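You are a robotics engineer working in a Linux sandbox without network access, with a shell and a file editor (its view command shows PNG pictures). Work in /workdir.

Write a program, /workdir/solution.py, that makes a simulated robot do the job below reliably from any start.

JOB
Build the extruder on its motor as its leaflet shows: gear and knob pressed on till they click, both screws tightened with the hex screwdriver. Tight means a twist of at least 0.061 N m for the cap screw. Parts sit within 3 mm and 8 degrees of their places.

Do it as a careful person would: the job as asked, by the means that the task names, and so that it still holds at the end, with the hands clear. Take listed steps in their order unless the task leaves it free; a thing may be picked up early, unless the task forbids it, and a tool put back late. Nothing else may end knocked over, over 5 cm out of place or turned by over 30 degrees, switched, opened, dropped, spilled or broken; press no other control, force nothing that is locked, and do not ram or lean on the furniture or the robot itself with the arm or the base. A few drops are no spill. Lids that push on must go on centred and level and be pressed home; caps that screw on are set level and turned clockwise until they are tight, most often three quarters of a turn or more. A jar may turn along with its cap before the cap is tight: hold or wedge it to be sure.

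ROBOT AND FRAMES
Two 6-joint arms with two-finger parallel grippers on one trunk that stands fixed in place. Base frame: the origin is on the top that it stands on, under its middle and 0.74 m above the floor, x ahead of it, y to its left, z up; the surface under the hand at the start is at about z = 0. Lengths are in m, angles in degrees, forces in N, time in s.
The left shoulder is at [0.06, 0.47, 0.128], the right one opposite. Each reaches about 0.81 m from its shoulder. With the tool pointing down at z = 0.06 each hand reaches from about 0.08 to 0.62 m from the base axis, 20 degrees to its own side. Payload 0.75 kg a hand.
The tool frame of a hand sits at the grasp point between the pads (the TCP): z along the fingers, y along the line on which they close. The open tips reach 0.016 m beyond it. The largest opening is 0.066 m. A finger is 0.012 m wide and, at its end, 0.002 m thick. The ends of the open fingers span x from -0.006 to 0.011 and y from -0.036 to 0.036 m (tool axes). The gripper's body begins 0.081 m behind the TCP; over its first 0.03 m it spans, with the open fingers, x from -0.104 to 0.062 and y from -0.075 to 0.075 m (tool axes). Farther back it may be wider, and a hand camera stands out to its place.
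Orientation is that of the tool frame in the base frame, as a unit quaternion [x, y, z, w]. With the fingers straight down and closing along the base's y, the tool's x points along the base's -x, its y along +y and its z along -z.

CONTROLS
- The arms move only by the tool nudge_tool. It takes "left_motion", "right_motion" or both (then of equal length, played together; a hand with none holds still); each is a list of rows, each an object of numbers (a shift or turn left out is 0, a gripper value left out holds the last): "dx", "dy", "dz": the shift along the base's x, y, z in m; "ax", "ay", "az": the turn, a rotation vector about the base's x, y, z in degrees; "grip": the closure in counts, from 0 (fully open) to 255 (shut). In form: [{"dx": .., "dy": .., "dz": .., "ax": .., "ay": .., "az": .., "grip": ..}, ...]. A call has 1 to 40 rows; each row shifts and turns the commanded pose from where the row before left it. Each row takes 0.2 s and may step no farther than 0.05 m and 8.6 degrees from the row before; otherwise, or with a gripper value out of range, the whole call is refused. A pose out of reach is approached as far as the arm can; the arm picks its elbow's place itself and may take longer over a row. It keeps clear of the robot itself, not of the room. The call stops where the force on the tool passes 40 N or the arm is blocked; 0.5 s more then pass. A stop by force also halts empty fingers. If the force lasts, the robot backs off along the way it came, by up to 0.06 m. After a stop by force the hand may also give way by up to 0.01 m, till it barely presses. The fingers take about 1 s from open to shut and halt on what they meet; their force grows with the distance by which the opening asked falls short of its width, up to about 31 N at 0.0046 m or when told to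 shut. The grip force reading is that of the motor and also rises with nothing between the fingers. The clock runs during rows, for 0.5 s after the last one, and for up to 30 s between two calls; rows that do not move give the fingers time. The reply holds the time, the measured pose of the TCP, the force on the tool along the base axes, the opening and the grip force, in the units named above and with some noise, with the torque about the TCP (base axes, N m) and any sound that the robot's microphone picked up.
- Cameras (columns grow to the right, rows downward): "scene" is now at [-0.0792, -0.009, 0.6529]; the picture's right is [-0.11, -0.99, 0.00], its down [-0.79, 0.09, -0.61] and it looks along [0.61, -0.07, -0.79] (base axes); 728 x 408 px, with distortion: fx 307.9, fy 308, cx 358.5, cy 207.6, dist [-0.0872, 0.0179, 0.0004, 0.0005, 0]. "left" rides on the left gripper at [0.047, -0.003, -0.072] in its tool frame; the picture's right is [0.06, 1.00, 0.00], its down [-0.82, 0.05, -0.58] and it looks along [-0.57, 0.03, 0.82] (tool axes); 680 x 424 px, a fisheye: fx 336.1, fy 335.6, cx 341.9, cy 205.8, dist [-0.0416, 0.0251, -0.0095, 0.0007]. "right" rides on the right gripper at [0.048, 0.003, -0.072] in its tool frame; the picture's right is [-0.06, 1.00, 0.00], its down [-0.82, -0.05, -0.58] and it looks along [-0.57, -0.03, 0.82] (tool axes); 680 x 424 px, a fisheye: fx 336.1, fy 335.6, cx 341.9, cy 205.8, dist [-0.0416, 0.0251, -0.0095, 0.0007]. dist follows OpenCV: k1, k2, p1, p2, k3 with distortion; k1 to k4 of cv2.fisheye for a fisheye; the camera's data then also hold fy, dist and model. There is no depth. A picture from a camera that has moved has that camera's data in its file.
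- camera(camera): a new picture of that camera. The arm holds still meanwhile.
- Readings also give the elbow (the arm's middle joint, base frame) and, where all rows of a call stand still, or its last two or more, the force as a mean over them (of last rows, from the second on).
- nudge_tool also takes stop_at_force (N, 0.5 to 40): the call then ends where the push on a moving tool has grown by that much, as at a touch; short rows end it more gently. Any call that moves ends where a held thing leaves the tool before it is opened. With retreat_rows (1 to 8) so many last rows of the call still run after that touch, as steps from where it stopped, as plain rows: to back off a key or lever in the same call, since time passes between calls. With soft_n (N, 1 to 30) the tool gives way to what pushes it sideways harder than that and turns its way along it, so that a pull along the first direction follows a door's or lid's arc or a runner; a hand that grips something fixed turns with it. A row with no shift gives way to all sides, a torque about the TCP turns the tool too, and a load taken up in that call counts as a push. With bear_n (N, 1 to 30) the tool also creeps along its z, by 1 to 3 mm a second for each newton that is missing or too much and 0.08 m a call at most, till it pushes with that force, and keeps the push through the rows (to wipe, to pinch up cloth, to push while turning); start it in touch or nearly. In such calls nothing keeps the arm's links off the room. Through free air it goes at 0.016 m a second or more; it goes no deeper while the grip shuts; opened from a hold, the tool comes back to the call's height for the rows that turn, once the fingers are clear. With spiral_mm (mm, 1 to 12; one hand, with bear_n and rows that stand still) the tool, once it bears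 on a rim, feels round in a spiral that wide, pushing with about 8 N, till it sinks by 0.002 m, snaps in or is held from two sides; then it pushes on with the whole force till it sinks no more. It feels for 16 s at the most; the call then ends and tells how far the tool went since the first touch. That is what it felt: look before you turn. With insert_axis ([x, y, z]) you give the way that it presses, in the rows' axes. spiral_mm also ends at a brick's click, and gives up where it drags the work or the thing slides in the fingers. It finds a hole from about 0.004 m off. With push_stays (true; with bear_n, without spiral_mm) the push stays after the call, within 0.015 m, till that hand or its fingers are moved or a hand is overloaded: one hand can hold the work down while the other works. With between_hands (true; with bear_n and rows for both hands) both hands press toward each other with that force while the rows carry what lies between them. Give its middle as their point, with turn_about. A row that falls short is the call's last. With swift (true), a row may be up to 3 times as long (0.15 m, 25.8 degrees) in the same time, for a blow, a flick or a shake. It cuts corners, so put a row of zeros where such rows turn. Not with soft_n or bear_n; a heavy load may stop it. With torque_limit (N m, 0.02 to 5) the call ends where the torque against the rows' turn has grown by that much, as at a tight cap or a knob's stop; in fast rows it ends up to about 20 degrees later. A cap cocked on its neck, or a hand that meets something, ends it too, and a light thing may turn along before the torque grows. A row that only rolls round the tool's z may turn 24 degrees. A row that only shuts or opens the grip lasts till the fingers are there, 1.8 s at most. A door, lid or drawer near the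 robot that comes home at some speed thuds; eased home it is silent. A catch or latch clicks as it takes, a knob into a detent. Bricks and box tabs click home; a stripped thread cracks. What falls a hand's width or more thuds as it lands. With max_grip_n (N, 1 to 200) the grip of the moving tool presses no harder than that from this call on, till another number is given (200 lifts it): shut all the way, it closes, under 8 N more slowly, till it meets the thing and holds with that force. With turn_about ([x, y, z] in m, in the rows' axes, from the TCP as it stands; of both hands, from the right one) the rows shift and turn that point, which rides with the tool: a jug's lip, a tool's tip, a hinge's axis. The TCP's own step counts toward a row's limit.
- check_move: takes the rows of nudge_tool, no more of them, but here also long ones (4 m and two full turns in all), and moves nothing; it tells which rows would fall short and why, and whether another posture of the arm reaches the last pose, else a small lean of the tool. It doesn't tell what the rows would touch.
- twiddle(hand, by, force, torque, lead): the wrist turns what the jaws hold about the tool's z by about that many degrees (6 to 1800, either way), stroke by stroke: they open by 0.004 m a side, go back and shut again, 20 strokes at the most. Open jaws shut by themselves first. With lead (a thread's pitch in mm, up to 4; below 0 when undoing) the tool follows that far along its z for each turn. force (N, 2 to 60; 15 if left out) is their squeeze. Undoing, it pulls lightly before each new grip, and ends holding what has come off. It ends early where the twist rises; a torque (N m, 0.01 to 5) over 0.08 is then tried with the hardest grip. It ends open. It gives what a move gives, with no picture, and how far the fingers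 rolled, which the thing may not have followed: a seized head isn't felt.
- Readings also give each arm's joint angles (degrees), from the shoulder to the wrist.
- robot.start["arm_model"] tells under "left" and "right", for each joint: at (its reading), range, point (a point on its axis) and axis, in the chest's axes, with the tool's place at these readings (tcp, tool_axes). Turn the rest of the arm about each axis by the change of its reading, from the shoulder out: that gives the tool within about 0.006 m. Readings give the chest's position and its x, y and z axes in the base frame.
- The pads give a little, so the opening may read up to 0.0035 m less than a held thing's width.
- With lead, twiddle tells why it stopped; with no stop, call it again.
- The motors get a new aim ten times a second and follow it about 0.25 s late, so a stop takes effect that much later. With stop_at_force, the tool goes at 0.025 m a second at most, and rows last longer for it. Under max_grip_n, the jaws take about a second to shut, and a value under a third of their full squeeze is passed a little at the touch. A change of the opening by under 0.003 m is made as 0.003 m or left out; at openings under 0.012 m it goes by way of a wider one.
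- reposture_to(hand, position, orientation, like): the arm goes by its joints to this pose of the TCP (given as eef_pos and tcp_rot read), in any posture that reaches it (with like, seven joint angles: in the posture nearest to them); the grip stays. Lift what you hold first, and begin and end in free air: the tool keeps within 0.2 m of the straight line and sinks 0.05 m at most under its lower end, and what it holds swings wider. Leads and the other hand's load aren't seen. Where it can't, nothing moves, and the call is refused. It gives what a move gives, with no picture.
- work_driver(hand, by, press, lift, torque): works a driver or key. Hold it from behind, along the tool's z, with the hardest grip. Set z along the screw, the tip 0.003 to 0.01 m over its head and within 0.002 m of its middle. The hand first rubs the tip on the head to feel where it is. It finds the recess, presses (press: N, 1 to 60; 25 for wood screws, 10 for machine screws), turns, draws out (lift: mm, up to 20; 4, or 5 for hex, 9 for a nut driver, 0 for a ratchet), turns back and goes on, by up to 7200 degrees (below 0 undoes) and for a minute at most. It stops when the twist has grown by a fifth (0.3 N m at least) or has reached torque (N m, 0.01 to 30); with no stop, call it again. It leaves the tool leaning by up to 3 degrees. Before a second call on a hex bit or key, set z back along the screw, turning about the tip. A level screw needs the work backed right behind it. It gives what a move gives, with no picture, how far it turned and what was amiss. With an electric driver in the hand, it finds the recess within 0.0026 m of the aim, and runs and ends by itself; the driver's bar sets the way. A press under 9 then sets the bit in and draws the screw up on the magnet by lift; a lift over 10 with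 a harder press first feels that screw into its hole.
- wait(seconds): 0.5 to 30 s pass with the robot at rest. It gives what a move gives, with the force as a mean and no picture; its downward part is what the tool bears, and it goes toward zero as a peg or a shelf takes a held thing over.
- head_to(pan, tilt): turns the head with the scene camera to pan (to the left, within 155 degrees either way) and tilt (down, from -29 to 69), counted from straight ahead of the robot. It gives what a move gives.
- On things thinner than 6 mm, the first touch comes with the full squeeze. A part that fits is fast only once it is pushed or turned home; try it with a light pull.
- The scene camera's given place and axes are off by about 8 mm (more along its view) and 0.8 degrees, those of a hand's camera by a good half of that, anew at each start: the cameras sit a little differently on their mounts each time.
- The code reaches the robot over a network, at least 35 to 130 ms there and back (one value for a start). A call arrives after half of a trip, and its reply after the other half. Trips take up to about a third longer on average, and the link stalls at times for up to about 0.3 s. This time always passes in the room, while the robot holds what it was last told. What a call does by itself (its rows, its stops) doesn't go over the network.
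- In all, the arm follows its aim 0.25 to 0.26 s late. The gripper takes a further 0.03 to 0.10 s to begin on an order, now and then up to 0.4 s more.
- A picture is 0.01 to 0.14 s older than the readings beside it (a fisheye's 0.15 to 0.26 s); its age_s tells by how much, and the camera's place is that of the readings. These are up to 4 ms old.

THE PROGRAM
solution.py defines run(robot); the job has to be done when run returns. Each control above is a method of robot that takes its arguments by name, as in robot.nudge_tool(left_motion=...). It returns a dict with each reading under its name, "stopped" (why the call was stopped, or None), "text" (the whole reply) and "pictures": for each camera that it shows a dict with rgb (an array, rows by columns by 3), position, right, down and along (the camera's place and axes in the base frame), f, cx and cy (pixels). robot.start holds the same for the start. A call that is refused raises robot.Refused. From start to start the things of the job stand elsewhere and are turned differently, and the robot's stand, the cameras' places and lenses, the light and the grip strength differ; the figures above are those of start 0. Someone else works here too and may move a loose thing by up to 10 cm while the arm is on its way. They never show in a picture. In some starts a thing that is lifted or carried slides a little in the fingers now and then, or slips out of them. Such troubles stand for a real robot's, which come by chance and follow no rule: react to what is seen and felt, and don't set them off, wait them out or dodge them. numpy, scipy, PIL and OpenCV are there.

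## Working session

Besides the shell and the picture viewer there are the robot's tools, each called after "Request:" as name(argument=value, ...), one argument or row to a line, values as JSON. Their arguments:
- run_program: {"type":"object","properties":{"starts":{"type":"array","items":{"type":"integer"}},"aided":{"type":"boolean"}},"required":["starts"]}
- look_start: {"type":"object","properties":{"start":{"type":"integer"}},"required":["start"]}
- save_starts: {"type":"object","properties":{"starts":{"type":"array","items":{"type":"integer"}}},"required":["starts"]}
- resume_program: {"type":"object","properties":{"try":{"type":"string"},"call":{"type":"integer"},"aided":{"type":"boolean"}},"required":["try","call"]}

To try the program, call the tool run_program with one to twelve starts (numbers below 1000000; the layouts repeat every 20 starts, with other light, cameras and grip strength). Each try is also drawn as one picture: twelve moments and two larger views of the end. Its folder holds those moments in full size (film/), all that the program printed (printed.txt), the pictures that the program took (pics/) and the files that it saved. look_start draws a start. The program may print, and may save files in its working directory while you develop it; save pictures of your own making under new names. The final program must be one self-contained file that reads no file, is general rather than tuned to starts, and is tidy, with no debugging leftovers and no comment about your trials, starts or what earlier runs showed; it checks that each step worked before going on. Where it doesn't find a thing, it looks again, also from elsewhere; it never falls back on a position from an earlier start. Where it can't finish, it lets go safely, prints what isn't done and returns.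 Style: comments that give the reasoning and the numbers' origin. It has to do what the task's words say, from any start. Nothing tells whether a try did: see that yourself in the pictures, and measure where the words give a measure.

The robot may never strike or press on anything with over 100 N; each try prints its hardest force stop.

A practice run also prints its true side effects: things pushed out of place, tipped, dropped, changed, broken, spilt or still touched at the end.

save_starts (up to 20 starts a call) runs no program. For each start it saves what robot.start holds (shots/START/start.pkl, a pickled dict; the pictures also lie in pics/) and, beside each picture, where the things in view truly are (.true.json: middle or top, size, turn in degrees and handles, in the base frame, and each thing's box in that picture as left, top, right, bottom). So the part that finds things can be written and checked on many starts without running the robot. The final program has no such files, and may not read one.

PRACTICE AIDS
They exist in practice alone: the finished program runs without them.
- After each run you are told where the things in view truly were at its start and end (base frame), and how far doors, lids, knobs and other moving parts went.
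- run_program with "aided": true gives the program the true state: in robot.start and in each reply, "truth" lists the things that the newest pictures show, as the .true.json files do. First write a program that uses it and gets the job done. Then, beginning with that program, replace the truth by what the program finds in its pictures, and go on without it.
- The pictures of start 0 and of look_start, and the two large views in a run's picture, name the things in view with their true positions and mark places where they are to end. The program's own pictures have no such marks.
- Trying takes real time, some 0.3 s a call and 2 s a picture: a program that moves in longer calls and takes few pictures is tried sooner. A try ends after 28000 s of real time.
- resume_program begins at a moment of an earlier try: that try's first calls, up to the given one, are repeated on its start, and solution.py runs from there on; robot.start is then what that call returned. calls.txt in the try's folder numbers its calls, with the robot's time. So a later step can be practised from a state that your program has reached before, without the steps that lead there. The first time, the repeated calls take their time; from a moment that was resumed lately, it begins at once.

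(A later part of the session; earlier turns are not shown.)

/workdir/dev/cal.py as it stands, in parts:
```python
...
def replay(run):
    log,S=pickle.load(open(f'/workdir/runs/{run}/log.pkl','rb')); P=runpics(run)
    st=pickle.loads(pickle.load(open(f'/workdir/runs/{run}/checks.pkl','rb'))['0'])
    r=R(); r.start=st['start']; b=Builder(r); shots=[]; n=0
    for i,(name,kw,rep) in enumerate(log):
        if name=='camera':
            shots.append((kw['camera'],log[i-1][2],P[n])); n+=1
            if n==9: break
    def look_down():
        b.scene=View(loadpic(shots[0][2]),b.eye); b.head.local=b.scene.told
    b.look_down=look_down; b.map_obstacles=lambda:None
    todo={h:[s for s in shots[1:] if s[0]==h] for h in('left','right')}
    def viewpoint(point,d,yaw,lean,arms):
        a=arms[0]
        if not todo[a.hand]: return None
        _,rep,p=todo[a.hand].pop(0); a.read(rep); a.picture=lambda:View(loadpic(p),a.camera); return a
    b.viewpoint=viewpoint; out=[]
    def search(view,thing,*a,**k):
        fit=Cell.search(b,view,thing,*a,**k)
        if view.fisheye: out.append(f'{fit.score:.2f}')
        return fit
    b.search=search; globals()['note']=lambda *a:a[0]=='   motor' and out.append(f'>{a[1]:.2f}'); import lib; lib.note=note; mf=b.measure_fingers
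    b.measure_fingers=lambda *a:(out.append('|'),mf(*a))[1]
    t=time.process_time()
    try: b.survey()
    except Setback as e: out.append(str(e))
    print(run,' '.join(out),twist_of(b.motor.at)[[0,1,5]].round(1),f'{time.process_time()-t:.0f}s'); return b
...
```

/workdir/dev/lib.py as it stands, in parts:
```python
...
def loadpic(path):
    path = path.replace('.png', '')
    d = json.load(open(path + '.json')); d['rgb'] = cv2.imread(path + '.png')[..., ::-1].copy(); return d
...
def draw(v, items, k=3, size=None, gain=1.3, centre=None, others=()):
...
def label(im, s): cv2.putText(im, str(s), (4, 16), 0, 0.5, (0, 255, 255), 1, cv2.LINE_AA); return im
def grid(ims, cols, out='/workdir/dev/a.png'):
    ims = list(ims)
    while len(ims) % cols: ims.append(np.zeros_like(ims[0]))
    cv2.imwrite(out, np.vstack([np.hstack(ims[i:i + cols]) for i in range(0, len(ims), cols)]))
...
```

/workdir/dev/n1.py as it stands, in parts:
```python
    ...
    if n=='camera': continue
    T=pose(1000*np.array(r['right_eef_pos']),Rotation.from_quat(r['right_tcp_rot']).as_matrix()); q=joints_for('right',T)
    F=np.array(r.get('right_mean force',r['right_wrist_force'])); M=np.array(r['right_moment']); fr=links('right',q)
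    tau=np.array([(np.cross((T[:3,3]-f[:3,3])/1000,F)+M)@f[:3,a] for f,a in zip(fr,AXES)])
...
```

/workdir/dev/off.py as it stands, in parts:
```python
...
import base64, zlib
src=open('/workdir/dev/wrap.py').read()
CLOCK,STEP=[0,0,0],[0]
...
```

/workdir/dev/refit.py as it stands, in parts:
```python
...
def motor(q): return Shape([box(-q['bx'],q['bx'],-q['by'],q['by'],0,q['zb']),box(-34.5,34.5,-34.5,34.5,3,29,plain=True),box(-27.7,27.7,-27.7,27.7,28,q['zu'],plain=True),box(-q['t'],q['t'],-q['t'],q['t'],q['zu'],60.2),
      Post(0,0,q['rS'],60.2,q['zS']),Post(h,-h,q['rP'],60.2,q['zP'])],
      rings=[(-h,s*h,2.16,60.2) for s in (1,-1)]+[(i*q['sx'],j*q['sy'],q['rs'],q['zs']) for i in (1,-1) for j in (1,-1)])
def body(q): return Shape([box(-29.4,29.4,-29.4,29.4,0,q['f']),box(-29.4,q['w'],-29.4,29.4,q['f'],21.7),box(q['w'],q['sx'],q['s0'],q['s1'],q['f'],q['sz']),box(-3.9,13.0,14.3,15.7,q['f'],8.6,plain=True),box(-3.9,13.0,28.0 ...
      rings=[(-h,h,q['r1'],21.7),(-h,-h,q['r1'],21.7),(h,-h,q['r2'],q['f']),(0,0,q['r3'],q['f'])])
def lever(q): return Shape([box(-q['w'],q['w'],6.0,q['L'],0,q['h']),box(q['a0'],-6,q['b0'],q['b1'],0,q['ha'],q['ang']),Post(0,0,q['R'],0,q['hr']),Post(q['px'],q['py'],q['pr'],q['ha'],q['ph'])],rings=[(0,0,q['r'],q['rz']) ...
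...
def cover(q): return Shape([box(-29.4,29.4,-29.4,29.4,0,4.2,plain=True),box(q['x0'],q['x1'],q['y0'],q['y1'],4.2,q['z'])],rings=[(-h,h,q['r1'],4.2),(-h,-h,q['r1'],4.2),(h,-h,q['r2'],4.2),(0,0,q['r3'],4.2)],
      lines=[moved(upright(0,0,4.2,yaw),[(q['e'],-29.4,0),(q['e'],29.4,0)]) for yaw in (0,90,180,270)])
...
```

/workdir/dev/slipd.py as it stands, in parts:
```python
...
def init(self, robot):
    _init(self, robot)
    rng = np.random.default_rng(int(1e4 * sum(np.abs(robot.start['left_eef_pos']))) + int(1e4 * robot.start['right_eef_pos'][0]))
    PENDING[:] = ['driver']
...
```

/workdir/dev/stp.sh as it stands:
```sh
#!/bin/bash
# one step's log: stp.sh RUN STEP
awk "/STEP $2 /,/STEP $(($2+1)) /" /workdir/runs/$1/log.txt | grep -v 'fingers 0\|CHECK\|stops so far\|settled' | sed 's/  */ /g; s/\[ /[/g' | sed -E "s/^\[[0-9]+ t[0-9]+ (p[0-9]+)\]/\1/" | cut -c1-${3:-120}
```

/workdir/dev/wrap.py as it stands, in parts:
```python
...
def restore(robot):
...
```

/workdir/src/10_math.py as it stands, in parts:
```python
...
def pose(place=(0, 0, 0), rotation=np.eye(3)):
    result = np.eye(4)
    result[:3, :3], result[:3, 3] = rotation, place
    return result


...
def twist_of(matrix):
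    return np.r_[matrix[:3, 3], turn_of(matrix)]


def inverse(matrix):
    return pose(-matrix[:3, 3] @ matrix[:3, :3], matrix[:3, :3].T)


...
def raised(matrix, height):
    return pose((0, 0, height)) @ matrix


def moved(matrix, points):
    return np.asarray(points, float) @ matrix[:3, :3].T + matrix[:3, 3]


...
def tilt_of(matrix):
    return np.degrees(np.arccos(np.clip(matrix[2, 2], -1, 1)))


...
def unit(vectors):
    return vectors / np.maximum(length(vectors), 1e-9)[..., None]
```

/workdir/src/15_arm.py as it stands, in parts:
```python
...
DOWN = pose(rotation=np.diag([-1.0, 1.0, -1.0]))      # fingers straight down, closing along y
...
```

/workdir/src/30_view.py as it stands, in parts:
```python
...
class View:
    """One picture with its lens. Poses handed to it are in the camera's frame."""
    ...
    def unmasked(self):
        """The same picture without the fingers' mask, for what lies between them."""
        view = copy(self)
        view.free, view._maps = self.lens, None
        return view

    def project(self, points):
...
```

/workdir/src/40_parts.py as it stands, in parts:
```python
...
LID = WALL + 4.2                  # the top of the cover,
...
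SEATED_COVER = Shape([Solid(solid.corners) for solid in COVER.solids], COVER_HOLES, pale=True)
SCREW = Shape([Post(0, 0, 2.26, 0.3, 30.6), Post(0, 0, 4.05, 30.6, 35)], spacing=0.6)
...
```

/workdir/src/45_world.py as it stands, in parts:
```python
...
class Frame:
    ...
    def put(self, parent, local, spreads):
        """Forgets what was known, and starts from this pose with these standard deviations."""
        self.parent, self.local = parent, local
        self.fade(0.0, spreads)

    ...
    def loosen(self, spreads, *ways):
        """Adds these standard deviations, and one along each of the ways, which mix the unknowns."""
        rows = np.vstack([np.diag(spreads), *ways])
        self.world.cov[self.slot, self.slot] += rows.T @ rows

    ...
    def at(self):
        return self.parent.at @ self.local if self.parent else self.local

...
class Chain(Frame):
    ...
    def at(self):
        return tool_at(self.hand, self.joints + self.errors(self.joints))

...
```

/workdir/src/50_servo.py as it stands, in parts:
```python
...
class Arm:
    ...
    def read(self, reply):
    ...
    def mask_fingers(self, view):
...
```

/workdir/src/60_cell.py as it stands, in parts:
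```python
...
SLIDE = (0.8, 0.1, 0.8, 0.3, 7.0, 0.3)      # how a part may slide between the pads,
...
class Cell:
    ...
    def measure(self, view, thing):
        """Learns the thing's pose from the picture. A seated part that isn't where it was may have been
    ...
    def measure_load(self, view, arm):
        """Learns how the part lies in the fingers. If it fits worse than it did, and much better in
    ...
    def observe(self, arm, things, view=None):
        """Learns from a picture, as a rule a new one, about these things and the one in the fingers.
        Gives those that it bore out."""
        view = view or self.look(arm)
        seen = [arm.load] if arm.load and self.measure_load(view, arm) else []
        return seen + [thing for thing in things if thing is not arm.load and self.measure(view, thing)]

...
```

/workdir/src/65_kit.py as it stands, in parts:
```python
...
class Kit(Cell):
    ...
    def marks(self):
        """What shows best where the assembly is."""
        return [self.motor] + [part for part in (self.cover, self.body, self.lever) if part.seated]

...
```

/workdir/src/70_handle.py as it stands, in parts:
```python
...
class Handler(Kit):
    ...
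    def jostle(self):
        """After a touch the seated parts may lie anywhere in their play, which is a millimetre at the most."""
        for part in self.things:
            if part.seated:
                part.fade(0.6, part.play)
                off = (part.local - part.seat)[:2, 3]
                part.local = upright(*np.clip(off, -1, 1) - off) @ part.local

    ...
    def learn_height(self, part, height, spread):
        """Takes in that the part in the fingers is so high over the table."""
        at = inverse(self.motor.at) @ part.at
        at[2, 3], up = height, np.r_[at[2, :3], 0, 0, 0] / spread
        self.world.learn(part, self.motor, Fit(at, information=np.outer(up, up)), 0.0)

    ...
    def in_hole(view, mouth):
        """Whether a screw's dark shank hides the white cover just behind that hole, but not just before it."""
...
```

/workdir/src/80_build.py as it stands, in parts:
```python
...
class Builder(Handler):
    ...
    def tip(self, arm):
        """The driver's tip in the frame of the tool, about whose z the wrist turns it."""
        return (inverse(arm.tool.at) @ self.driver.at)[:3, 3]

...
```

```bash
cd /workdir; cp dev/final_046.py solution.py; cat runs/047_start934/pics/547_right.json; echo; dev/stp.sh 048_start934 9 170 | cut -c1-170 | head -70; cat src/45_world.py; cat dev/show.py
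```

```text
{"position": [0.2376, -0.1865, 0.1998], "right": [-0.7263, 0.6868, -0.0257], "down": [0.5616, 0.6146, 0.5541], "along": [0.3964, 0.388, -0.832], "f": 336.1, "cx": 341.9, "cy": 205.8, "fy": 335.6, "dist": [-0.0416, 0.0251, -0.0095, 0.0007], "model": "fisheye", "age_s": 0.215}
p83 STEP 9 put in the screw
p84 see motor 0.86 125 m 0.00 [0.19 -0.03 0.56 0.04 0.11 0.04] 0.1s
p84 see cover 0.85 220 m 0.00 [-0. 0.11 0.35 0.01 0.28 -0.08] 0.1s
p84 see body 0.00 0 m 0.00 [0. -0. 0. 0. 0. 0.] 0.0s
p84 see lever 0.69 22 m 0.00 [-0.15 0.08 0.12 0.06 -0.03 0.16] 0.0s
p84 squeeze? [array([-0.54, -0.17, 0.02]), array([0.16, 0.27, 0.35])] ['motor', 'cover']
p84 squeezed 58.40 [-0.31 -0.28 0.04 -0.07 -0.02 0.37]
p85 see motor 0.86 121 m 0.00 [0.12 -0.14 0.58 -0.03 0.07 -0.04] 0.1s
p85 see cover 0.88 216 m 0.00 [0.26 0.28 0.34 0.04 0.34 -0.05] 0.1s
p85 see body 0.00 0 m 0.00 [0. -0. 0. 0. 0. -0.] 0.0s
p85 see lever 0.70 20 m 0.00 [-0.03 0.19 0.1 0.03 -0.01 0.09] 0.0s
p85 squeeze? [array([0., 0., 0.]), array([0.15, 0.23, -0.08])] ['motor', 'cover']
p86 see holder 0.71 418 m 0.00 [-0.62 5.01 2.46 -0.02 -0.08 0.27] 0.1s
p86 see screw 0.74 109 m 0.21 [0.35 0.14 -0.52 -1.18 -0.11 -0.02] 0.0s
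p86 PLAN screw right 0.39 best put 0.30 lean 0.00 tilt 1.17
p87 see holder 0.66 317 m 0.00 [-0.26 1.08 2.27 0.03 0.02 0.16] 0.1s
p87 see screw 0.60 79 m -0.01 [-0.05 0.26 -0.3 -0.06 0.12 0.01] 0.0s
p88 see holder 0.66 279 m 0.00 [-0.45 0.52 1.75 0.04 0.02 0.02] 0.1s
p88 see screw 0.68 92 m -0.01 [0.07 0.19 -0.5 0.17 0.19 0. ] 0.0s
p89 see screw 0.63 94 m -0.00 [0.37 0.23 -0.77 -0.18 0.02 -0. ] 0.1s
p89 took screw [0.32 0.81 0.61 -0.39 0.05 0.27] width 7.00
p90 see screw 0.78 158 m 0.26 [1.11 -0.46 0.22 -0.66 -1.79 0.02] 0.1s
p90 see screw 0.80 157 m 0.26 [1.1 -0.48 0.61 -0.5 -2.07 0.03] 0.2s
p90 see screw 0.80 156 m 0.26 [1.1 -0.5 0.69 -0.5 -2.12 0.03] 0.5s
p90 held [-0.12 -0.24 -4.53 0.89 -0.25 0.01] 7.00
p91 see screw 0.74 156 m 0.28 [-0.05 0.09 0.86 0.89 -0.47 0. ] 0.1s
p91 see motor 0.85 292 m 0.00 [-0.54 0.03 -0.29 -0.02 0.12 0.03] 0.1s
p91 see cover 0.87 81 m 0.00 [0.24 0.27 -0.03 -0.11 0.02 0.1 ] 0.0s
p91 see body 0.74 64 m 0.00 [-0.51 -0.34 0.02 0.02 -0.02 -0.13] 0.1s
p91 see lever 0.71 54 m 0.00 [-0.11 0.34 0.01 -0.02 -0.01 -0.07] 0.0s
p92 see screw 0.75 158 m 0.28 [-0.02 -0.56 1.45 0.11 -0.47 0. ] 0.1s
p92 see motor 0.84 320 m 0.00 [0.31 -0.51 0.13 -0.25 -0.08 -0.03] 0.0s
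p92 see cover 0.90 73 m 0.00 [0.13 0.01 0.09 0.01 0.02 0.03] 0.0s
p92 see body 0.71 80 m 0.00 [-0.13 -0.32 -0.03 -0. 0.01 0. ] 0.0s
p92 see lever 0.70 54 m 0.00 [0.06 0.12 0.04 0.03 0.01 -0.01] 0.0s
p92 grip [0.05 -0.15 -4.48 1.05 -0.73 0. ] doubt [0.4 0.38 0.64 0.62 0.64 0.53]
p92 lower -0.29 lag -0.29 push 0.02
p93 in hole? -1.271211 0.002621514
p93 lower -0.66 lag 0.84 push -0.26
p93 lowered [0.05 0.45 3.04 -0.14 0.05 0.1 ]
p94 see motor 0.82 355 m 0.00 [-0.35 0.04 0.05 0.12 0.02 -0.02] 0.0s
p94 see cover 0.78 186 m 0.00 [-0.15 -0.02 -0.18 -0.02 0.01 0.1 ] 0.1s
p94 see body 0.75 113 m 0.00 [-0.22 -0.03 0.02 -0. -0.05 0.2 ] 0.1s
p94 see lever 0.61 82 m 0.00 [-0.01 0.1 -0.03 0.03 0. -0.09] 0.1s
p94 see screw 0.84 67 m 0.00 [0.25 0.2 -0.26 -0.04 0.05 0. ] 0.0s
p94 placed screw [0.24 0.01 0.22 -0. 0.03 -0. ] True
p94 STEP 10 put in the screw


# ---------------------------------------------------------------------------------------------
# What is known of where things are: a tree of frames under one Kalman filter. Every picture of
# a thing corrects the thing, the camera's mount and the arm's joint readings together.
# ---------------------------------------------------------------------------------------------

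class Frame:
    """An uncertain pose in a parent frame, or on the table if the parent is None."""

    def __init__(self, world, parent, local, spreads):
        self.world, self.slot = world, slice(len(world.cov), len(world.cov) + len(spreads))
        world.cov = np.pad(world.cov, (0, len(spreads)))
        world.frames.append(self)
        self.put(parent, local, spreads)

    def put(self, parent, local, spreads):
        """Forgets what was known, and starts from this pose with these standard deviations."""
        self.parent, self.local = parent, local
        self.fade(0.0, spreads)

    def fade(self, kept, spreads):
        self.world.cov[self.slot] *= kept
        self.world.cov[:, self.slot] *= kept
        self.loosen(np.sqrt(1 - kept ** 2) * np.array(spreads))

    def loosen(self, spreads, *ways):
        """Adds these standard deviations, and one along each of the ways, which mix the unknowns."""
        rows = np.vstack([np.diag(spreads), *ways])
        self.world.cov[self.slot, self.slot] += rows.T @ rows

    def turn_by(self, change):
        """Takes other axes for the same thing."""
        slopes = carried(inverse(change))
        self.world.cov[self.slot] = slopes @ self.world.cov[self.slot]
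        self.world.cov[:, self.slot] = self.world.cov[:, self.slot] @ slopes.T
        self.local = self.local @ change

    @property
    def at(self):
        return self.parent.at @ self.local if self.parent else self.local

    def slopes(self, into):
        """How the frame moves, in the given axes, with each of the filter's unknowns."""
        slopes = self.parent.slopes(into) if self.parent else np.zeros((6, len(self.world.cov)))
        slopes[:, self.slot] = carried(into @ self.at)
        return slopes

    def correct(self, change):
        self.local = self.local @ twist(change)


class Chain(Frame):
    """An arm up to its tool. Its unknowns are how far each joint truly stands from its reading,
    and how much more the shoulder gives when the arm reaches out."""

    def __init__(self, world, hand):
        super().__init__(world, None, np.zeros(7), np.zeros(7))
        self.hand, self.joints = hand, np.zeros(6)

    def errors(self, joints):
        return self.local[:6] + np.eye(6)[1] * self.local[6] * np.sin(np.radians(joints[1]))

    @property
    def at(self):
        return tool_at(self.hand, self.joints + self.errors(self.joints))

    def slopes(self, into):
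        frames = links(self.hand, self.joints + self.errors(self.joints))
        columns = [carried(into @ frame)[:, 3 + axis] for frame, axis in zip(frames, AXES)]
        slopes = np.zeros((6, len(self.world.cov)))
        slopes[:, self.slot] = np.transpose(columns + [columns[1] * np.sin(np.radians(self.joints[1]))])
        return slopes

    def correct(self, change):
        self.local = self.local + change


class World:
    def __init__(self):
        self.frames, self.cov = [], np.zeros((0, 0))

    @staticmethod
    def slopes(frame, other):
        into = inverse(frame.at)
        return frame.slopes(into) - other.slopes(into)

    def doubt(self, frame, other):
        """The covariance of a frame's pose as seen from another, in its own axes."""
        slopes = self.slopes(frame, other)
        return slopes @ self.cov @ slopes.T

    def learn(self, frame, camera, fit, depth=0.003, weight=1.0):
        """Takes in a fit. However many edge points it has, shape and lens are only so exact:
        0.1 mm and 0.15 degrees, and that share of the distance."""
        floor = np.diag(np.square([0.1] * 3 + [0.15] * 3))
        floor[:3, :3] += np.outer(*[depth * inverse(fit.at)[:3, 3]] * 2)
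        soften = weight * np.linalg.inv(np.eye(6) + weight * fit.information @ floor)
        information, pull, done = soften @ fit.information, soften @ fit.pull, np.zeros(len(self.cov))
        for _ in range(3):
            slopes = self.slopes(frame, camera)
            off = twist_of(inverse(camera.at @ fit.at) @ frame.at) - slopes @ done
            gain = self.cov @ slopes.T @ np.linalg.inv(np.eye(6) + information @ slopes @ self.cov @ slopes.T)
            change = gain @ (pull - information @ off) - done
            for each in self.frames:
                each.correct(change[each.slot])
            done += change
        self.cov -= gain @ information @ slopes @ self.cov
        self.cov = (self.cov + self.cov.T) / 2
from lib import *
SH=dict(motor=MOTOR,body=BODY,bush=BUSH,lever=LEVER,spring=SPRING,gear=GEAR,bearing=BEARING,cover=COVER,screw=SCREW,knob=KNOB,driver=DRIVER,holder=HOLDER)
def shots(run):
    log,S=pickle.load(open(f'/workdir/runs/{run}/log.pkl','rb')); return runpics(run),S
def view_of(P,s):
    v=View(loadpic(P[s['pic']-1])); v.free=np.unpackbits(s['free'])[:v.free.size].reshape(v.free.shape); return v
if __name__=='__main__':
    P,S=shots(sys.argv[1]); ims=[]
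    for a in sys.argv[2:]:
        n,name,k=(a.split(':')+['',''])[:3]; k=int(k or 2); ss=[s for s in S if s['pic']==int(n)]
        if not ss: ims.append(label(draw(View(loadpic(P[int(n)-1])),[],k=k,size=360//k,centre=(340,170)),a)); continue
        last={s['name']:s for s in ss}; v=view_of(P,ss[0]); m=[s for s in last.values() if s['name']==name] or ss[-1:]
        c=v.project(moved(m[0]['fit'],SH[m[0]['name']].middle))
        ims.append(label(draw(v,[(SH[s['name']],s['fit']) for s in m+[s for s in last.values() if s is not m[0]]],k=k,size=360//k,centre=np.clip(c,0,v.size)),f"{n} {m[0]['name']} {m[0]['score']:.2f}"))
    grid(ims,min(len(ims),3))
```

```bash
cd /workdir; cat src/30_view.py
```

```text
# ---------------------------------------------------------------------------------------------
# Pictures: projecting shapes into them and fitting a shape's pose to the edges seen
# ---------------------------------------------------------------------------------------------

NARROW, WIDE = (2, 1.5, 1, 1), (3, 2.5, 2, 1.5, 1, 1)      # how many pixels off a fit looks for edges, round by round


class View:
    """One picture with its lens. Poses handed to it are in the camera's frame."""

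    def __init__(self, picture, camera=None):
        self.rgb, self.camera = np.ascontiguousarray(picture['rgb']), camera
        self.size = np.array(self.rgb.shape[1::-1])
        self.focal = np.array([picture['f'], picture['fy']], float)
        self.centre = np.array([picture['cx'], picture['cy']], float)
        self.dist = np.array(picture['dist'], float)
        self.fisheye = picture['model'] == 'fisheye'
        u, _, v = np.linalg.svd(np.array([picture['right'], picture['down'], picture['along']], float).T)
        self.told = pose(1000 * np.array(picture['position'], float), u @ v)
        self.smooth = cv2.GaussianBlur(self.rgb.astype(np.float32), (0, 0), 0.7)
        self.free = np.ones(self.rgb.shape[:2], np.uint8)
        if self.fisheye:
            # The lens's picture ends in a black circle about 1.03 focal lengths from its middle.
            self.free[:] = 0
            cv2.circle(self.free, tuple(int(c) for c in self.centre), int(self.focal[0]), 1, -1)
        self.free[:3] = self.free[-3:] = self.free[:, :3] = self.free[:, -3:] = 0
        self.lens, self._maps, self._tint = self.free.copy(), None, None

    def unmasked(self):
        """The same picture without the fingers' mask, for what lies between them."""
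        view = copy(self)
        view.free, view._maps = self.lens, None
        return view

    def project(self, points):
        k = self.dist
        if self.fisheye:
            off = length(points[..., :2])
            angle = np.minimum(np.arctan2(off, points[..., 2]), 1.6)
            s = angle ** 2
            scale = angle * (1 + s * (k[0] + s * (k[1] + s * (k[2] + s * k[3])))) / np.maximum(off, 1e-9)
            flat = points[..., :2] * scale[..., None]
        else:
            flat = points[..., :2] / np.maximum(points[..., 2:], 1.0)
            x, y, s = flat[..., 0], flat[..., 1], np.sum(flat ** 2, -1)
            flat = (flat * (1 + s * (k[0] + s * (k[1] + s * k[4])))[..., None]
                    + np.stack([2 * k[2] * x * y + k[3] * (s + 2 * x * x), k[2] * (s + 2 * y * y) + 2 * k[3] * x * y], -1))
        return flat * self.focal + self.centre

    def rays(self, pixels):
        flat = ((np.reshape(pixels, (-1, 1, 2)) - self.centre) / self.focal).astype(float)
        undo = cv2.fisheye.undistortPoints if self.fisheye else cv2.undistortPoints
        return unit(np.c_[undo(flat, np.eye(3), self.dist)[:, 0], np.ones(len(flat))])

    def shows(self, pixels):
        """Which pixels lie in the picture and clear of the fingers."""
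        at = np.clip(np.round(pixels), 0, self.size - 1).astype(int)
        return self.free[at[..., 1], at[..., 0]] > 0

    def colours(self, pixels):
        pixels = np.float32(pixels)
        return cv2.remap(self.smooth, pixels[..., 0], pixels[..., 1], cv2.INTER_CUBIC, borderMode=cv2.BORDER_REPLICATE)

    def tint(self):
        """The colours against the table's, as logarithms: red over green, blue over green, and
        brightness. The table is the commonest grey where the picture shows the work area; its
        brightness may change smoothly across the picture."""
        if self._tint is None:
            red, green, blue = np.moveaxis(np.log(self.smooth + 5), -1, 0)
            tint = np.stack([red - green, blue - green, (red + green + blue) / 3], -1)
            u, v = np.meshgrid(*(np.linspace(-1, 1, n, dtype=np.float32) for n in self.size))
            terms = np.stack([u ** 0, u, v, u * u, u * v, v * v], -1)
            pixels = np.argwhere(self.free[::6, ::6]) * 6
            at = self.camera.at
            rays = self.rays(pixels[:, ::-1]) @ at[:3, :3].T
            hits = at[:3, 3] - rays * at[2, 3] / np.minimum(rays[:, 2:], -0.001)
            grey = length(tint[tuple(pixels.T)][:, :2]) < 0.2
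            work = grey & (np.abs(hits[:, 0] - 270) < 230) & (np.abs(hits[:, 1]) < 480)
            pixels = tuple(pixels[work if work.sum() > 100 else grey].T)
            tint -= np.median(tint[pixels], axis=0)
            light = np.zeros(6)
            for spread in (0.15, 0.1, 0.07, 0.05):
                weighted = terms[pixels].T * np.exp(-0.5 * ((tint[pixels][:, 2] - terms[pixels] @ light) / spread) ** 2)
                light = np.linalg.solve(weighted @ terms[pixels] + 3 * np.eye(6), weighted @ tint[pixels][:, 2])
            tint[..., 2] -= terms @ np.float32(light)
            self._tint = tint
        return self._tint

    def outline(self, shape, at, others=()):
        """The shape's edge points in view: in its own frame, as pixels, with the edges' normals, and
        with the room along the normal, either way, till halfway to the next parallel edge."""
        points, along, seen, fold = shape.edges(inverse(at)[:3, 3])
        for other, other_at in others:
            into = inverse(other_at)
            seen[seen] = ~other.hides(moved(into @ at, points[seen]), into[:3, 3], 0.7)
        pixels = self.project(moved(at, points))
        step = self.project(moved(at, points + 0.1 * along)) - pixels
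        # An edge that points almost at the camera has no direction in the picture.
        seen &= self.shows(pixels) & (length(step) * length(moved(at, points)) > 0.025 * self.focal[0])
        points, pixels, fold = points[seen], pixels[seen], fold[seen]
        normals = unit(step[seen]) @ [[0, 1], [-1, 0]]
        near = cKDTree(pixels).query_pairs(8, output_type='ndarray')
        i, j = np.r_[near, near[:, ::-1]].T
        across = np.sum((pixels[j] - pixels[i]) * normals[i], 1)
        beside = ((np.abs(np.sum(normals[i] * normals[j], 1)) > 0.95) & (length(points[i] - points[j]) > 0.9)
                  & (length(pixels[j] - pixels[i]) ** 2 - across ** 2 < 6) & (np.abs(across) > 0.4))
        room = np.tile([-99.0, 99.0], (len(points), 1))
        np.maximum.at(room[:, 0], i[beside & (across < 0)], across[beside & (across < 0)] / 2)
        np.minimum.at(room[:, 1], i[beside & (across > 0)], across[beside & (across > 0)] / 2)
        # A fold within two pixels of a parallel edge runs into it.
        keep = ~fold | (np.abs(room).min(1) > 1.0)
        return points[keep], pixels[keep], normals[keep], room[keep]

    def nearest_edges(self, pixels, normals, spread):
        """How far along each normal the likeliest edge lies, and a weight for how clear it is."""
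        offsets = np.arange(-np.ceil(2.5 * spread) - 1.5, np.ceil(2.5 * spread) + 1.6, 0.5)
        line = pixels[:, None] + offsets[:, None] * normals[:, None]
        sideways = normals[:, None] @ [[0, 1], [-1, 0]]
        colours = (self.colours(line - sideways) + self.colours(line) + self.colours(line + sideways)) / 3
        slope = length(colours[:, 2:] - colours[:, :-2])
        # Steps count in relation to the brightness, so that dark things on dark count too.
        contrast = (slope / (length(colours[:, 1:-1]) + 70))[:, 1:-1]
        left, middle, right = slope[:, :-2], slope[:, 1:-1], slope[:, 2:]
        peak = (middle >= left) & (middle > right) & self.shows(line[:, 2:-2])
        places = offsets[2:-2] + 0.25 * (right - left) / np.maximum(2 * middle - left - right, 1e-6)
        clear = peak * contrast ** 2 / (contrast ** 2 + 0.045 ** 2)
        best = np.arange(len(pixels)), np.argmax(clear * np.exp(-0.5 * (places / spread) ** 2), axis=1)
        return np.where(clear[best] > 0, places[best], 0.0), clear[best]

    def fit(self, shape, start, expected, prior, others, spreads):
        """Moves the pose from the start till the shape's edges lie on the picture's. The prior is the
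        inverse covariance (shift and turn, in the shape's axes) of the expected pose."""
        at = start
        for spread in spreads:
            points, pixels, normals, room = self.outline(shape, at, others)
            if len(points) < 8:
                return Fit(at)
            found, clear = self.nearest_edges(pixels, normals, spread)
            own = (found > room[:, 0]) & (found < room[:, 1]) | (spread > 2)
            shifting = np.stack([np.sum((self.project(moved(at, points + 0.01 * axis)) - pixels) * normals, 1)
                                 for axis in np.eye(3)], 1) / 0.01
            slopes = np.c_[shifting, np.radians(np.cross(points, shifting))]
            away, step = twist_of(inverse(expected) @ at), np.zeros(6)
            for _ in range(3):
                # Neighbouring points err together, so each counts as good to a pixel only.
                weight = own * clear / (1 + ((found - slopes @ step) / (0.6 * spread)) ** 2) ** 2
                information = slopes.T @ (slopes * weight[:, None])
                pull = slopes.T @ (weight * found)
                step = np.linalg.solve(information + prior, pull - prior @ away)
            at = at @ twist(step)
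        support = clear * np.exp(-0.5 * ((found - slopes @ step) / 0.8) ** 2)
        return Fit(at, float(support.mean()), len(points), information, pull - information @ step)

    def direction_maps(self):
        """For eight directions, how clear an edge across that direction lies at each pixel."""
        if self._maps is None:
            across, down = (cv2.Sobel(self.smooth, cv2.CV_32F, i, 1 - i, scale=0.125) for i in (1, 0))
            xx, xy, yy = (np.einsum('ijk,ijk->ij', a, b) for a, b in ((across, across), (across, down), (down, down)))
            energy = xx + yy + 1e-6
            contrast = energy / (np.sqrt(np.einsum('ijk,ijk->ij', self.smooth, self.smooth)) + 70) ** 2
            clear = contrast / (contrast + 0.045 ** 2) * self.free
            self._maps = []
            for angle in np.arange(8) * np.pi / 8:
                c, s = float(np.cos(angle)), float(np.sin(angle))
                share = (c * c * xx + 2 * c * s * xy + s * s * yy) / energy
                self._maps.append(cv2.GaussianBlur(np.float32(clear * share ** 4), (0, 0), 1.0))
        return self._maps

    def silhouette(self, shape, at):
        mask = np.zeros_like(self.free)
        for solid in shape.solids:
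            pixels = np.clip(self.project(moved(at, solid.corners)), -2000, 2000)
            cv2.fillConvexPoly(mask, cv2.convexHull(np.int32(16 * pixels)), 1, shift=4)
        return mask

    def shifts(self, shape, at, reach, others, paint, count=2):
        """Slides the shape over the picture, up to reach pixels, and gives the poses at which its
        outline lies best on edges and its silhouette takes in most of the paint."""
        _, pixels, normals, _ = self.outline(shape, at, others)
        if len(pixels) < 8:
            return []
        maps, total = self.direction_maps(), np.zeros((2 * reach + 1,) * 2, np.float32)
        kinds = np.round(np.arctan2(normals[:, 1], normals[:, 0]) * 8 / np.pi).astype(int) % 8
        every = max(1, len(pixels) // 150)
        for (u, v), kind in zip(np.round(pixels[::every]).astype(int), kinds[::every]):
            patch = maps[kind][max(v - reach, 0):v + reach + 1, max(u - reach, 0):u + reach + 1]
            top, left = max(reach - v, 0), max(reach - u, 0)
            total[top:top + patch.shape[0], left:left + patch.shape[1]] += patch
        total /= len(pixels[::every])
        if paint is not None:
            mask = self.silhouette(shape, at)
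            u, v, width, height = cv2.boundingRect(mask)
            if width:
                around = np.pad(paint, reach)[v:v + height + 2 * reach, u:u + width + 2 * reach]
                total += cv2.matchTemplate(around, np.float32(mask[v:v + height, u:u + width]), cv2.TM_CCORR)
        middle, results = pixels.mean(0), []
        for _ in range(count):
            _, score, _, (u, v) = cv2.minMaxLoc(total)
            cv2.circle(total, (u, v), 5, -9, -1)
            before, after = self.rays([middle, middle + (u - reach, v - reach)])
            swing = pose(rotation=turn(np.degrees(np.cross(before, after))))
            results.append((score, pose((swing @ at)[:3, 3], at[:3, :3])))
        return results

    def find(self, shape, starts, prior, reach, others=(), paint=None):
        """The best fit that any of the starting poses leads to."""
        leads, spreads = [(at, at) for at in starts], NARROW
        if reach > 3 or len(starts) > 1:
            found = [(score, at, start) for start in starts for score, at in self.shifts(shape, start, int(np.clip(reach, 6, 80)), others, paint)]
            leads = [lead[1:] for lead in sorted(found, key=lambda lead: -lead[0])[:3 + min(len(starts) // 2, 5)]]
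            spreads = WIDE
        fits = [self.fit(shape, at, start, prior, others, spreads) for at, start in leads]
        for fit in fits * (paint is not None):
            fit.match = float(np.sum(paint * self.silhouette(shape, fit.at)))
        return max(fits, key=lambda fit: fit.merit(fits), default=Fit(starts[0]))


class Fit:
    """A fitted pose, the share of its edge points that the picture bears out, their number, and
    what the picture alone says: an inverse covariance and its pull on the pose. The match is 1
    if the whole silhouette has the thing's colour, and -1 if none of it has."""

    def __init__(self, at, score=0.0, count=0, information=np.zeros((6, 6)), pull=np.zeros(6)):
        self.at, self.score, self.count, self.information, self.pull, self.match = at, score, count, information, pull, 0.0

    def merit(self, rivals=()):
        """Few edge points fit by chance more easily than many. So where a rival pose shows more of
        them, the missing ones count at what chance gives, a score of 0.15."""
        return 0.15 + (self.score - 0.15) * self.count / max(fit.count + 1e-9 for fit in (self, *rivals)) + self.match


def likeness(tint, colour):
    """From -1 to 1, how much each tint is of that colour, with 0 halfway from the table's."""
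    colour = np.array(colour)
    share = tint @ colour / (colour @ colour)
    astray = length(tint[..., :2] - share[..., None] * colour[:2]) / (0.25 + 0.2 * np.abs(share) * length(colour[:2]))
    return np.float32(2 * np.clip(2 * share - 0.5, 0, 1) * np.exp(-astray ** 4) - 1)
```

```bash
cd /workdir/dev; cat lib.py; cat res.py; cat ed.py
```

```text
import glob, json, pickle, sys, os, time
for f in sorted(glob.glob('/workdir/src/*.py')):
    exec(compile(open(f).read(), f, 'exec'))
np.set_printoptions(precision=2, suppress=True, linewidth=180)
def loadpic(path):
    path = path.replace('.png', '')
    d = json.load(open(path + '.json')); d['rgb'] = cv2.imread(path + '.png')[..., ::-1].copy(); return d
def runpics(run): return [f for f in sorted(glob.glob(f'/workdir/runs/{run}/pics/*.png'), key=lambda f: int(os.path.basename(f).split('_')[0])) if not os.path.basename(f).startswith('000')]
def draw(v, items, k=3, size=None, gain=1.3, centre=None, others=()):
    pts = [v.outline(s, at, [o for o in list(items) + list(others) if o[1] is not at])[1] for s, at in items]
    allp = np.concatenate(pts) if pts else np.zeros((0, 2))
    c = centre if centre is not None else ((allp.min(0) + allp.max(0)) / 2 if len(allp) else v.centre)
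    size = size or 480 // k
    o = np.round(np.array(c) - size / 2).astype(int)
    im = cv2.copyMakeBorder(v.rgb, 400, 400, 400, 400, cv2.BORDER_CONSTANT)[o[1] + 400:o[1] + 400 + size, o[0] + 400:o[0] + 400 + size]
    im = cv2.resize((255 * (im / 255.) ** (1 / gain)).astype(np.uint8), None, fx=k, fy=k, interpolation=cv2.INTER_CUBIC)
    for p, col in zip(pts, [(0, 255, 0), (255, 0, 255), (0, 255, 255), (255, 255, 0), (255, 128, 0)] * 4):
        for q in p: cv2.circle(im, tuple(np.round(((q - o + 0.5) * k - 0.5) * 16).astype(int)), 14, col, -1, cv2.LINE_AA, 4)
    return np.ascontiguousarray(im[::-1, ::-1, ::-1] if v.fisheye else im[..., ::-1])
def label(im, s): cv2.putText(im, str(s), (4, 16), 0, 0.5, (0, 255, 255), 1, cv2.LINE_AA); return im
def grid(ims, cols, out='/workdir/dev/a.png'):
    ims = list(ims)
    while len(ims) % cols: ims.append(np.zeros_like(ims[0]))
    cv2.imwrite(out, np.vstack([np.hstack(ims[i:i + cols]) for i in range(0, len(ims), cols)]))
def pri(*s): return np.diag(1/np.square(np.array(s,float)))
VERBOSE=[0]
def note(*a):
    if VERBOSE[0]: print('   ',*(f'{x:.2f}' if isinstance(x,float) else x for x in a))
import pickle,sys,base64,zlib
C=pickle.load(open(f'/workdir/runs/{sys.argv[1]}/checks.pkl','rb'))
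if len(sys.argv)<3: print({k:pickle.loads(v)['call'] for k,v in C.items()})
else:
    open('/workdir/dev/state.py','w').write(f"STATE = {base64.b64encode(zlib.compress(C[sys.argv[2]]))!r}\n"); print('call',pickle.loads(C[sys.argv[2]])['call'])
def sub(p,a,b):
    p='/workdir/src/'+[f for f in __import__('os').listdir('/workdir/src') if f.startswith(p)][0]
    s=open(p).read(); assert s.count(a)==1,(p,s.count(a),a); open(p,'w').write(s.replace(a,b))
def cut(p,a,z,b):
    """replace from a up to (not including) z"""
    p='/workdir/src/'+[f for f in __import__('os').listdir('/workdir/src') if f.startswith(p)][0]
    s=open(p).read(); assert s.count(a)==1,(p,s.count(a),a); i=s.index(a); j=s.index(z,i+1) if z else len(s); open(p,'w').write(s[:i]+b+s[j:])
```

```bash
cd /workdir/dev; cat > replay.py <<'E'
import sys, os
exec(open('/workdir/dev/lib.py').read())
exec(open('/workdir/dev/wrap.py').read())
import base64, zlib
QUIET=[False]
def note(*a):
    if not QUIET[0]: print('    ',*(f'{x:.2f}' if isinstance(x,float) else x for x in a))
class Fake:
    Refused=Exception
def load(run, step):
    global STATE
    STATE=base64.b64encode(zlib.compress(pickle.load(open(f'/workdir/runs/{run}/checks.pkl','rb'))[str(step)]))
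    return restore(Fake())
def shot(b, run, n, width):
    f=glob.glob(f'/workdir/runs/{run}/pics/{n:03d}_*.png')[0]; hand=f[:-4].split('_')[-1]
    arm=[a for a in b.arms if a.hand==hand][0]
    v=View(loadpic(f), arm.camera); tool=v.told@inverse(arm.mount)
    arm.read({hand+'_eef_pos':tool[:3,3]/1000, hand+'_tcp_rot':Rotation.from_matrix(tool[:3,:3]).as_quat(), hand+'_width':width/1000, hand+'_wrist_force':[0,0,0], hand+'_moment':[0,0,0]})
    arm.mask_fingers(v)
    return arm, v
def took(b, arm, part):
    pinch=pose((0,0,-4.5))
    off=inverse(part.at)@arm.tips.at
    arm.grip.put(arm.tips, pinch, (0.6, 0.25, 0.5, 0.5, 1.2, 0.5))
    t=inverse(arm.grip.at)@part.at
    head=moved(t,(0,0,33)); t=pose((0,-head[1],0))@t
    part.put(arm.grip,t,np.zeros(6)); arm.load,arm.held,arm.last_fit,part.seated=part,7.7,None,False
def show(b,v,part,n):
    into=inverse(v.camera.at)
    return label(draw(v.unmasked(),[(SCREW,into@part.at),(SEATED_COVER,into@b.cover.at)],k=4,size=80,centre=v.project(moved(into@part.at,(0,0,6)))),n)
def play(state, step, run, before, held, first, pairs, verbose=False, pics=True):
    b=load(state,step); part=b.screws[step-9]; QUIET[0]=not verbose; ims=[]
    for n,w,h in before:
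        arm,v=shot(b,run,n,w); b.observe(arm,[b.holder]*h+[part],v)
    took(b,arm,part)
    arm,v=shot(b,run,held,7); b.observe(arm,[],v)
    arm.grip.loosen((0.3, 0.05, 0.3, 0.1, 0.7, 0.1))
    arm,v=shot(b,run,first,7); b.observe(arm,b.marks(),v)
    seat=lambda h: raised(b.motor.at@part.seat,h)
    def where(tag):
        mouth=seat(part.entry)[:3,3]; d=part.at[:3,3]-mouth; f=unit((arm.camera.at[:3,3]-mouth)*(1,1,0)); s=np.cross((0,0,1),f)
        c=moved(b.cover.at,(*part.seat[:2,3],4.2))-mouth
        print(tag,'tip(front,side,z)',np.array([d@f,d@s,d[2]]),'tilt',np.degrees([part.at[:3,2]@f,part.at[:3,2]@s]),'hole',np.array([c@f,c@s,c[2]]),'grip',twist_of(arm.grip.local)[[0,2,4]],'lean %.0f'%tilt_of(arm.tips.at@DOWN))
    for a,c in pairs:
        arm,v=shot(b,run,a,7); b.observe(arm,b.marks(),v); where(f'{a} hover  '); ims.append(show(b,v,part,a))
        arm,v=shot(b,run,c,7); where(f'{c} landed0'); 
        ih=b.in_hole(v,seat(part.entry)[:3,3])
        if hasattr(b,'learn_miss'): b.learn_miss(arm,v)
        else:
            arm.grip.loosen(SLIDE, np.r_[2 * arm.grip.at[2, :3], 0, 0, 0])
            b.learn_height(part, LID - 0.2, 0.15); b.measure(v,b.cover); b.measure_load(v,arm)
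        where(f'{c} landed{"+" if ih else "1"}'); ims.append(show(b,v,part,c))
        b.jostle(); arm.grip.loosen((0.15, 0.03, 0.15, 0.1, 1.0, 0.1))
    print('cover',twist_of(b.cover.local),'body',twist_of(b.body.local),'lever',twist_of(b.lever.local),'motor',twist_of(b.motor.at))
    if pics: grid(ims[:12],4)
    return b
A=('048_start934',9,'047_start934',[(514,66,1),(518,19.7,1),(522,19.7,1),(527,19.7,0)],531,534,[(538,547),(551,558),(562,569),(573,579),(583,594),(598,603),(607,616),(621,632),(636,646),(651,662)])
B=('048_start1019',10,'047_start1019',[(594,66,1),(598,19.7,1),(603,19.7,1),(606,19.7,0)],610,613,[(618,632),(636,643),(647,657),(662,678),(682,694),(698,712),(716,733),(737,745),(749,759),(764,782)])
if __name__=='__main__':
    play(*dict(A=A,B=B)[sys.argv[1]],verbose=len(sys.argv)>2)
E
python3 replay.py A
```

```text
538 hover   tip(front,side,z) [-0.56  0.18  1.59] tilt [ 0.37 -0.17] hole [-0.21  0.36 -1.11] grip [-0.36 -4.6  -0.88] lean 0
547 landed0 tip(front,side,z) [ 0.31 -0.61 -1.01] tilt [ 0.39 -0.22] hole [-0.22  0.35 -1.11] grip [-0.36 -4.6  -0.88] lean 0
547 landed+ tip(front,side,z) [-0.62 -0.59 -0.19] tilt [ 2.42 -0.32] hole [-0.22  0.37 -1.07] grip [-0.13 -5.4  -2.9 ] lean 0
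551 hover   tip(front,side,z) [-4.35  0.63  2.26] tilt [ 9.69 -0.16] hole [-0.16  0.17 -1.09] grip [-0.09 -5.43 -1.79] lean 8
558 landed0 tip(front,side,z) [-5.37 -0.6   0.1 ] tilt [ 7.75 -0.22] hole [-0.16  0.17 -1.09] grip [-0.09 -5.43 -1.79] lean 6
558 landed+ tip(front,side,z) [ 1.15 -0.18  0.31] tilt [-3.04 -0.96] hole [-0.18  0.13 -1.09] grip [ 0.13 -5.92  9.04] lean 6
562 hover   tip(front,side,z) [1.86 0.01 2.58] tilt [ 0.14 -0.5 ] hole [-0.42  0.04 -1.06] grip [ 0.16 -5.98  9.61] lean 10
569 landed0 tip(front,side,z) [-2.37 -0.43  0.09] tilt [ 0.77 -0.24] hole [-0.42  0.04 -1.06] grip [ 0.16 -5.98  9.61] lean 10
569 landed+ tip(front,side,z) [-3.12 -0.37 -0.18] tilt [ 2.02 -0.32] hole [-0.48  0.04 -1.04] grip [ 0.06 -5.77  8.36] lean 10
573 hover   tip(front,side,z) [ 0.23 -0.33  0.33] tilt [-0.31 -0.26] hole [-0.59 -0.01 -1.02] grip [ 0.05 -5.8  11.18] lean 11
579 landed0 tip(front,side,z) [-2.77 -1.12 -0.42] tilt [1.49 0.03] hole [-0.59 -0.01 -1.02] grip [ 0.05 -5.8  11.18] lean 13
579 landed+ tip(front,side,z) [ 0.65 -0.59 -0.06] tilt [-3.99 -0.57] hole [-0.64 -0.11 -1.01] grip [ 0.1  -6.21 16.68] lean 13
583 hover   tip(front,side,z) [0.73 0.91 1.79] tilt [-0.08 -0.52] hole [-0.94 -0.32 -0.96] grip [ 0.23 -6.33 16.65] lean 17
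594 landed0 tip(front,side,z) [-1.32 -1.08 -0.11] tilt [0.72 0.02] hole [-0.94 -0.34 -0.96] grip [ 0.23 -6.33 16.65] lean 17
594 landed+ tip(front,side,z) [ 0.56 -0.9  -0.16] tilt [-2.14 -0.22] hole [-0.98 -0.43 -0.95] grip [ 0.32 -6.39 19.5 ] lean 17
598 hover   tip(front,side,z) [ 0.29 -0.36  1.76] tilt [ 1.13 -0.21] hole [-0.76 -0.51 -0.99] grip [ 0.34 -6.43 18.72] lean 20
603 landed0 tip(front,side,z) [-2.54 -1.15 -0.02] tilt [ 1.38 -0.31] hole [-0.75 -0.52 -0.99] grip [ 0.34 -6.43 18.72] lean 20
603 landed+ tip(front,side,z) [-1.68 -1.05 -0.2 ] tilt [ 0.28 -0.39] hole [-0.88 -0.59 -0.96] grip [ 0.46 -6.42 19.81] lean 20
607 hover   tip(front,side,z) [-0.9   0.    2.76] tilt [ 3.41 -0.16] hole [-1.06 -0.6  -0.93] grip [ 0.5  -6.47 20.28] lean 24
616 landed0 tip(front,side,z) [-3.02 -0.23 -0.28] tilt [ 2.96 -0.21] hole [-1.06 -0.61 -0.93] grip [ 0.5  -6.47 20.28] lean 23
616 landed+ tip(front,side,z) [ 0.32 -0.05 -0.05] tilt [-2.7  -0.33] hole [-1.13 -0.67 -0.93] grip [ 0.37 -6.79 25.92] lean 23
621 hover   tip(front,side,z) [0.7  0.14 0.85] tilt [-0.15 -0.17] hole [-1.36 -0.68 -0.88] grip [ 0.4  -6.82 26.23] lean 26
632 landed0 tip(front,side,z) [-3.9  -0.01  0.03] tilt [ 0.83 -0.21] hole [-1.35 -0.69 -0.88] grip [ 0.4  -6.82 26.23] lean 27
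632 landed+ tip(front,side,z) [-0.92 -0.04 -0.08] tilt [-4.26 -0.43] hole [-1.35 -0.65 -0.88] grip [ 0.52 -6.69 31.32] lean 27
636 hover   tip(front,side,z) [-0.53  1.44  1.67] tilt [ 0.09 -0.35] hole [-1.55 -0.66 -0.84] grip [ 0.55 -6.73 31.3 ] lean 31
646 landed0 tip(front,side,z) [-0.31 -0.38 -0.29] tilt [0.78 0.01] hole [-1.54 -0.67 -0.84] grip [ 0.55 -6.73 31.3 ] lean 32
646 landed+ tip(front,side,z) [ 0.32 -0.31 -0.19] tilt [-0.34 -0.07] hole [-1.56 -0.69 -0.84] grip [ 0.4  -6.87 32.4 ] lean 32
651 hover   tip(front,side,z) [0.05 1.98 1.22] tilt [ 0.04 -0.34] hole [-1.43 -0.55 -0.82] grip [ 0.42 -6.84 32.56] lean 33
662 landed0 tip(front,side,z) [-2.81 -0.27 -0.08] tilt [ 1.   -0.13] hole [-1.42 -0.58 -0.82] grip [ 0.42 -6.84 32.56] lean 34
662 landed+ tip(front,side,z) [-1.25 -0.22 -0.17] tilt [-1.54 -0.19] hole [-1.44 -0.53 -0.82] grip [ 0.47 -6.86 35.07] lean 34
cover [ 1.    1.   81.13  0.16  0.03 -0.85] body [-0.57 -0.15 60.84 -0.2   1.44 -0.8 ] lever [ 23.09 -24.33  66.36  -0.08  -0.3   13.05] motor [ 294.23 -130.1    -0.01   -0.05   -0.11   -0.13]
```

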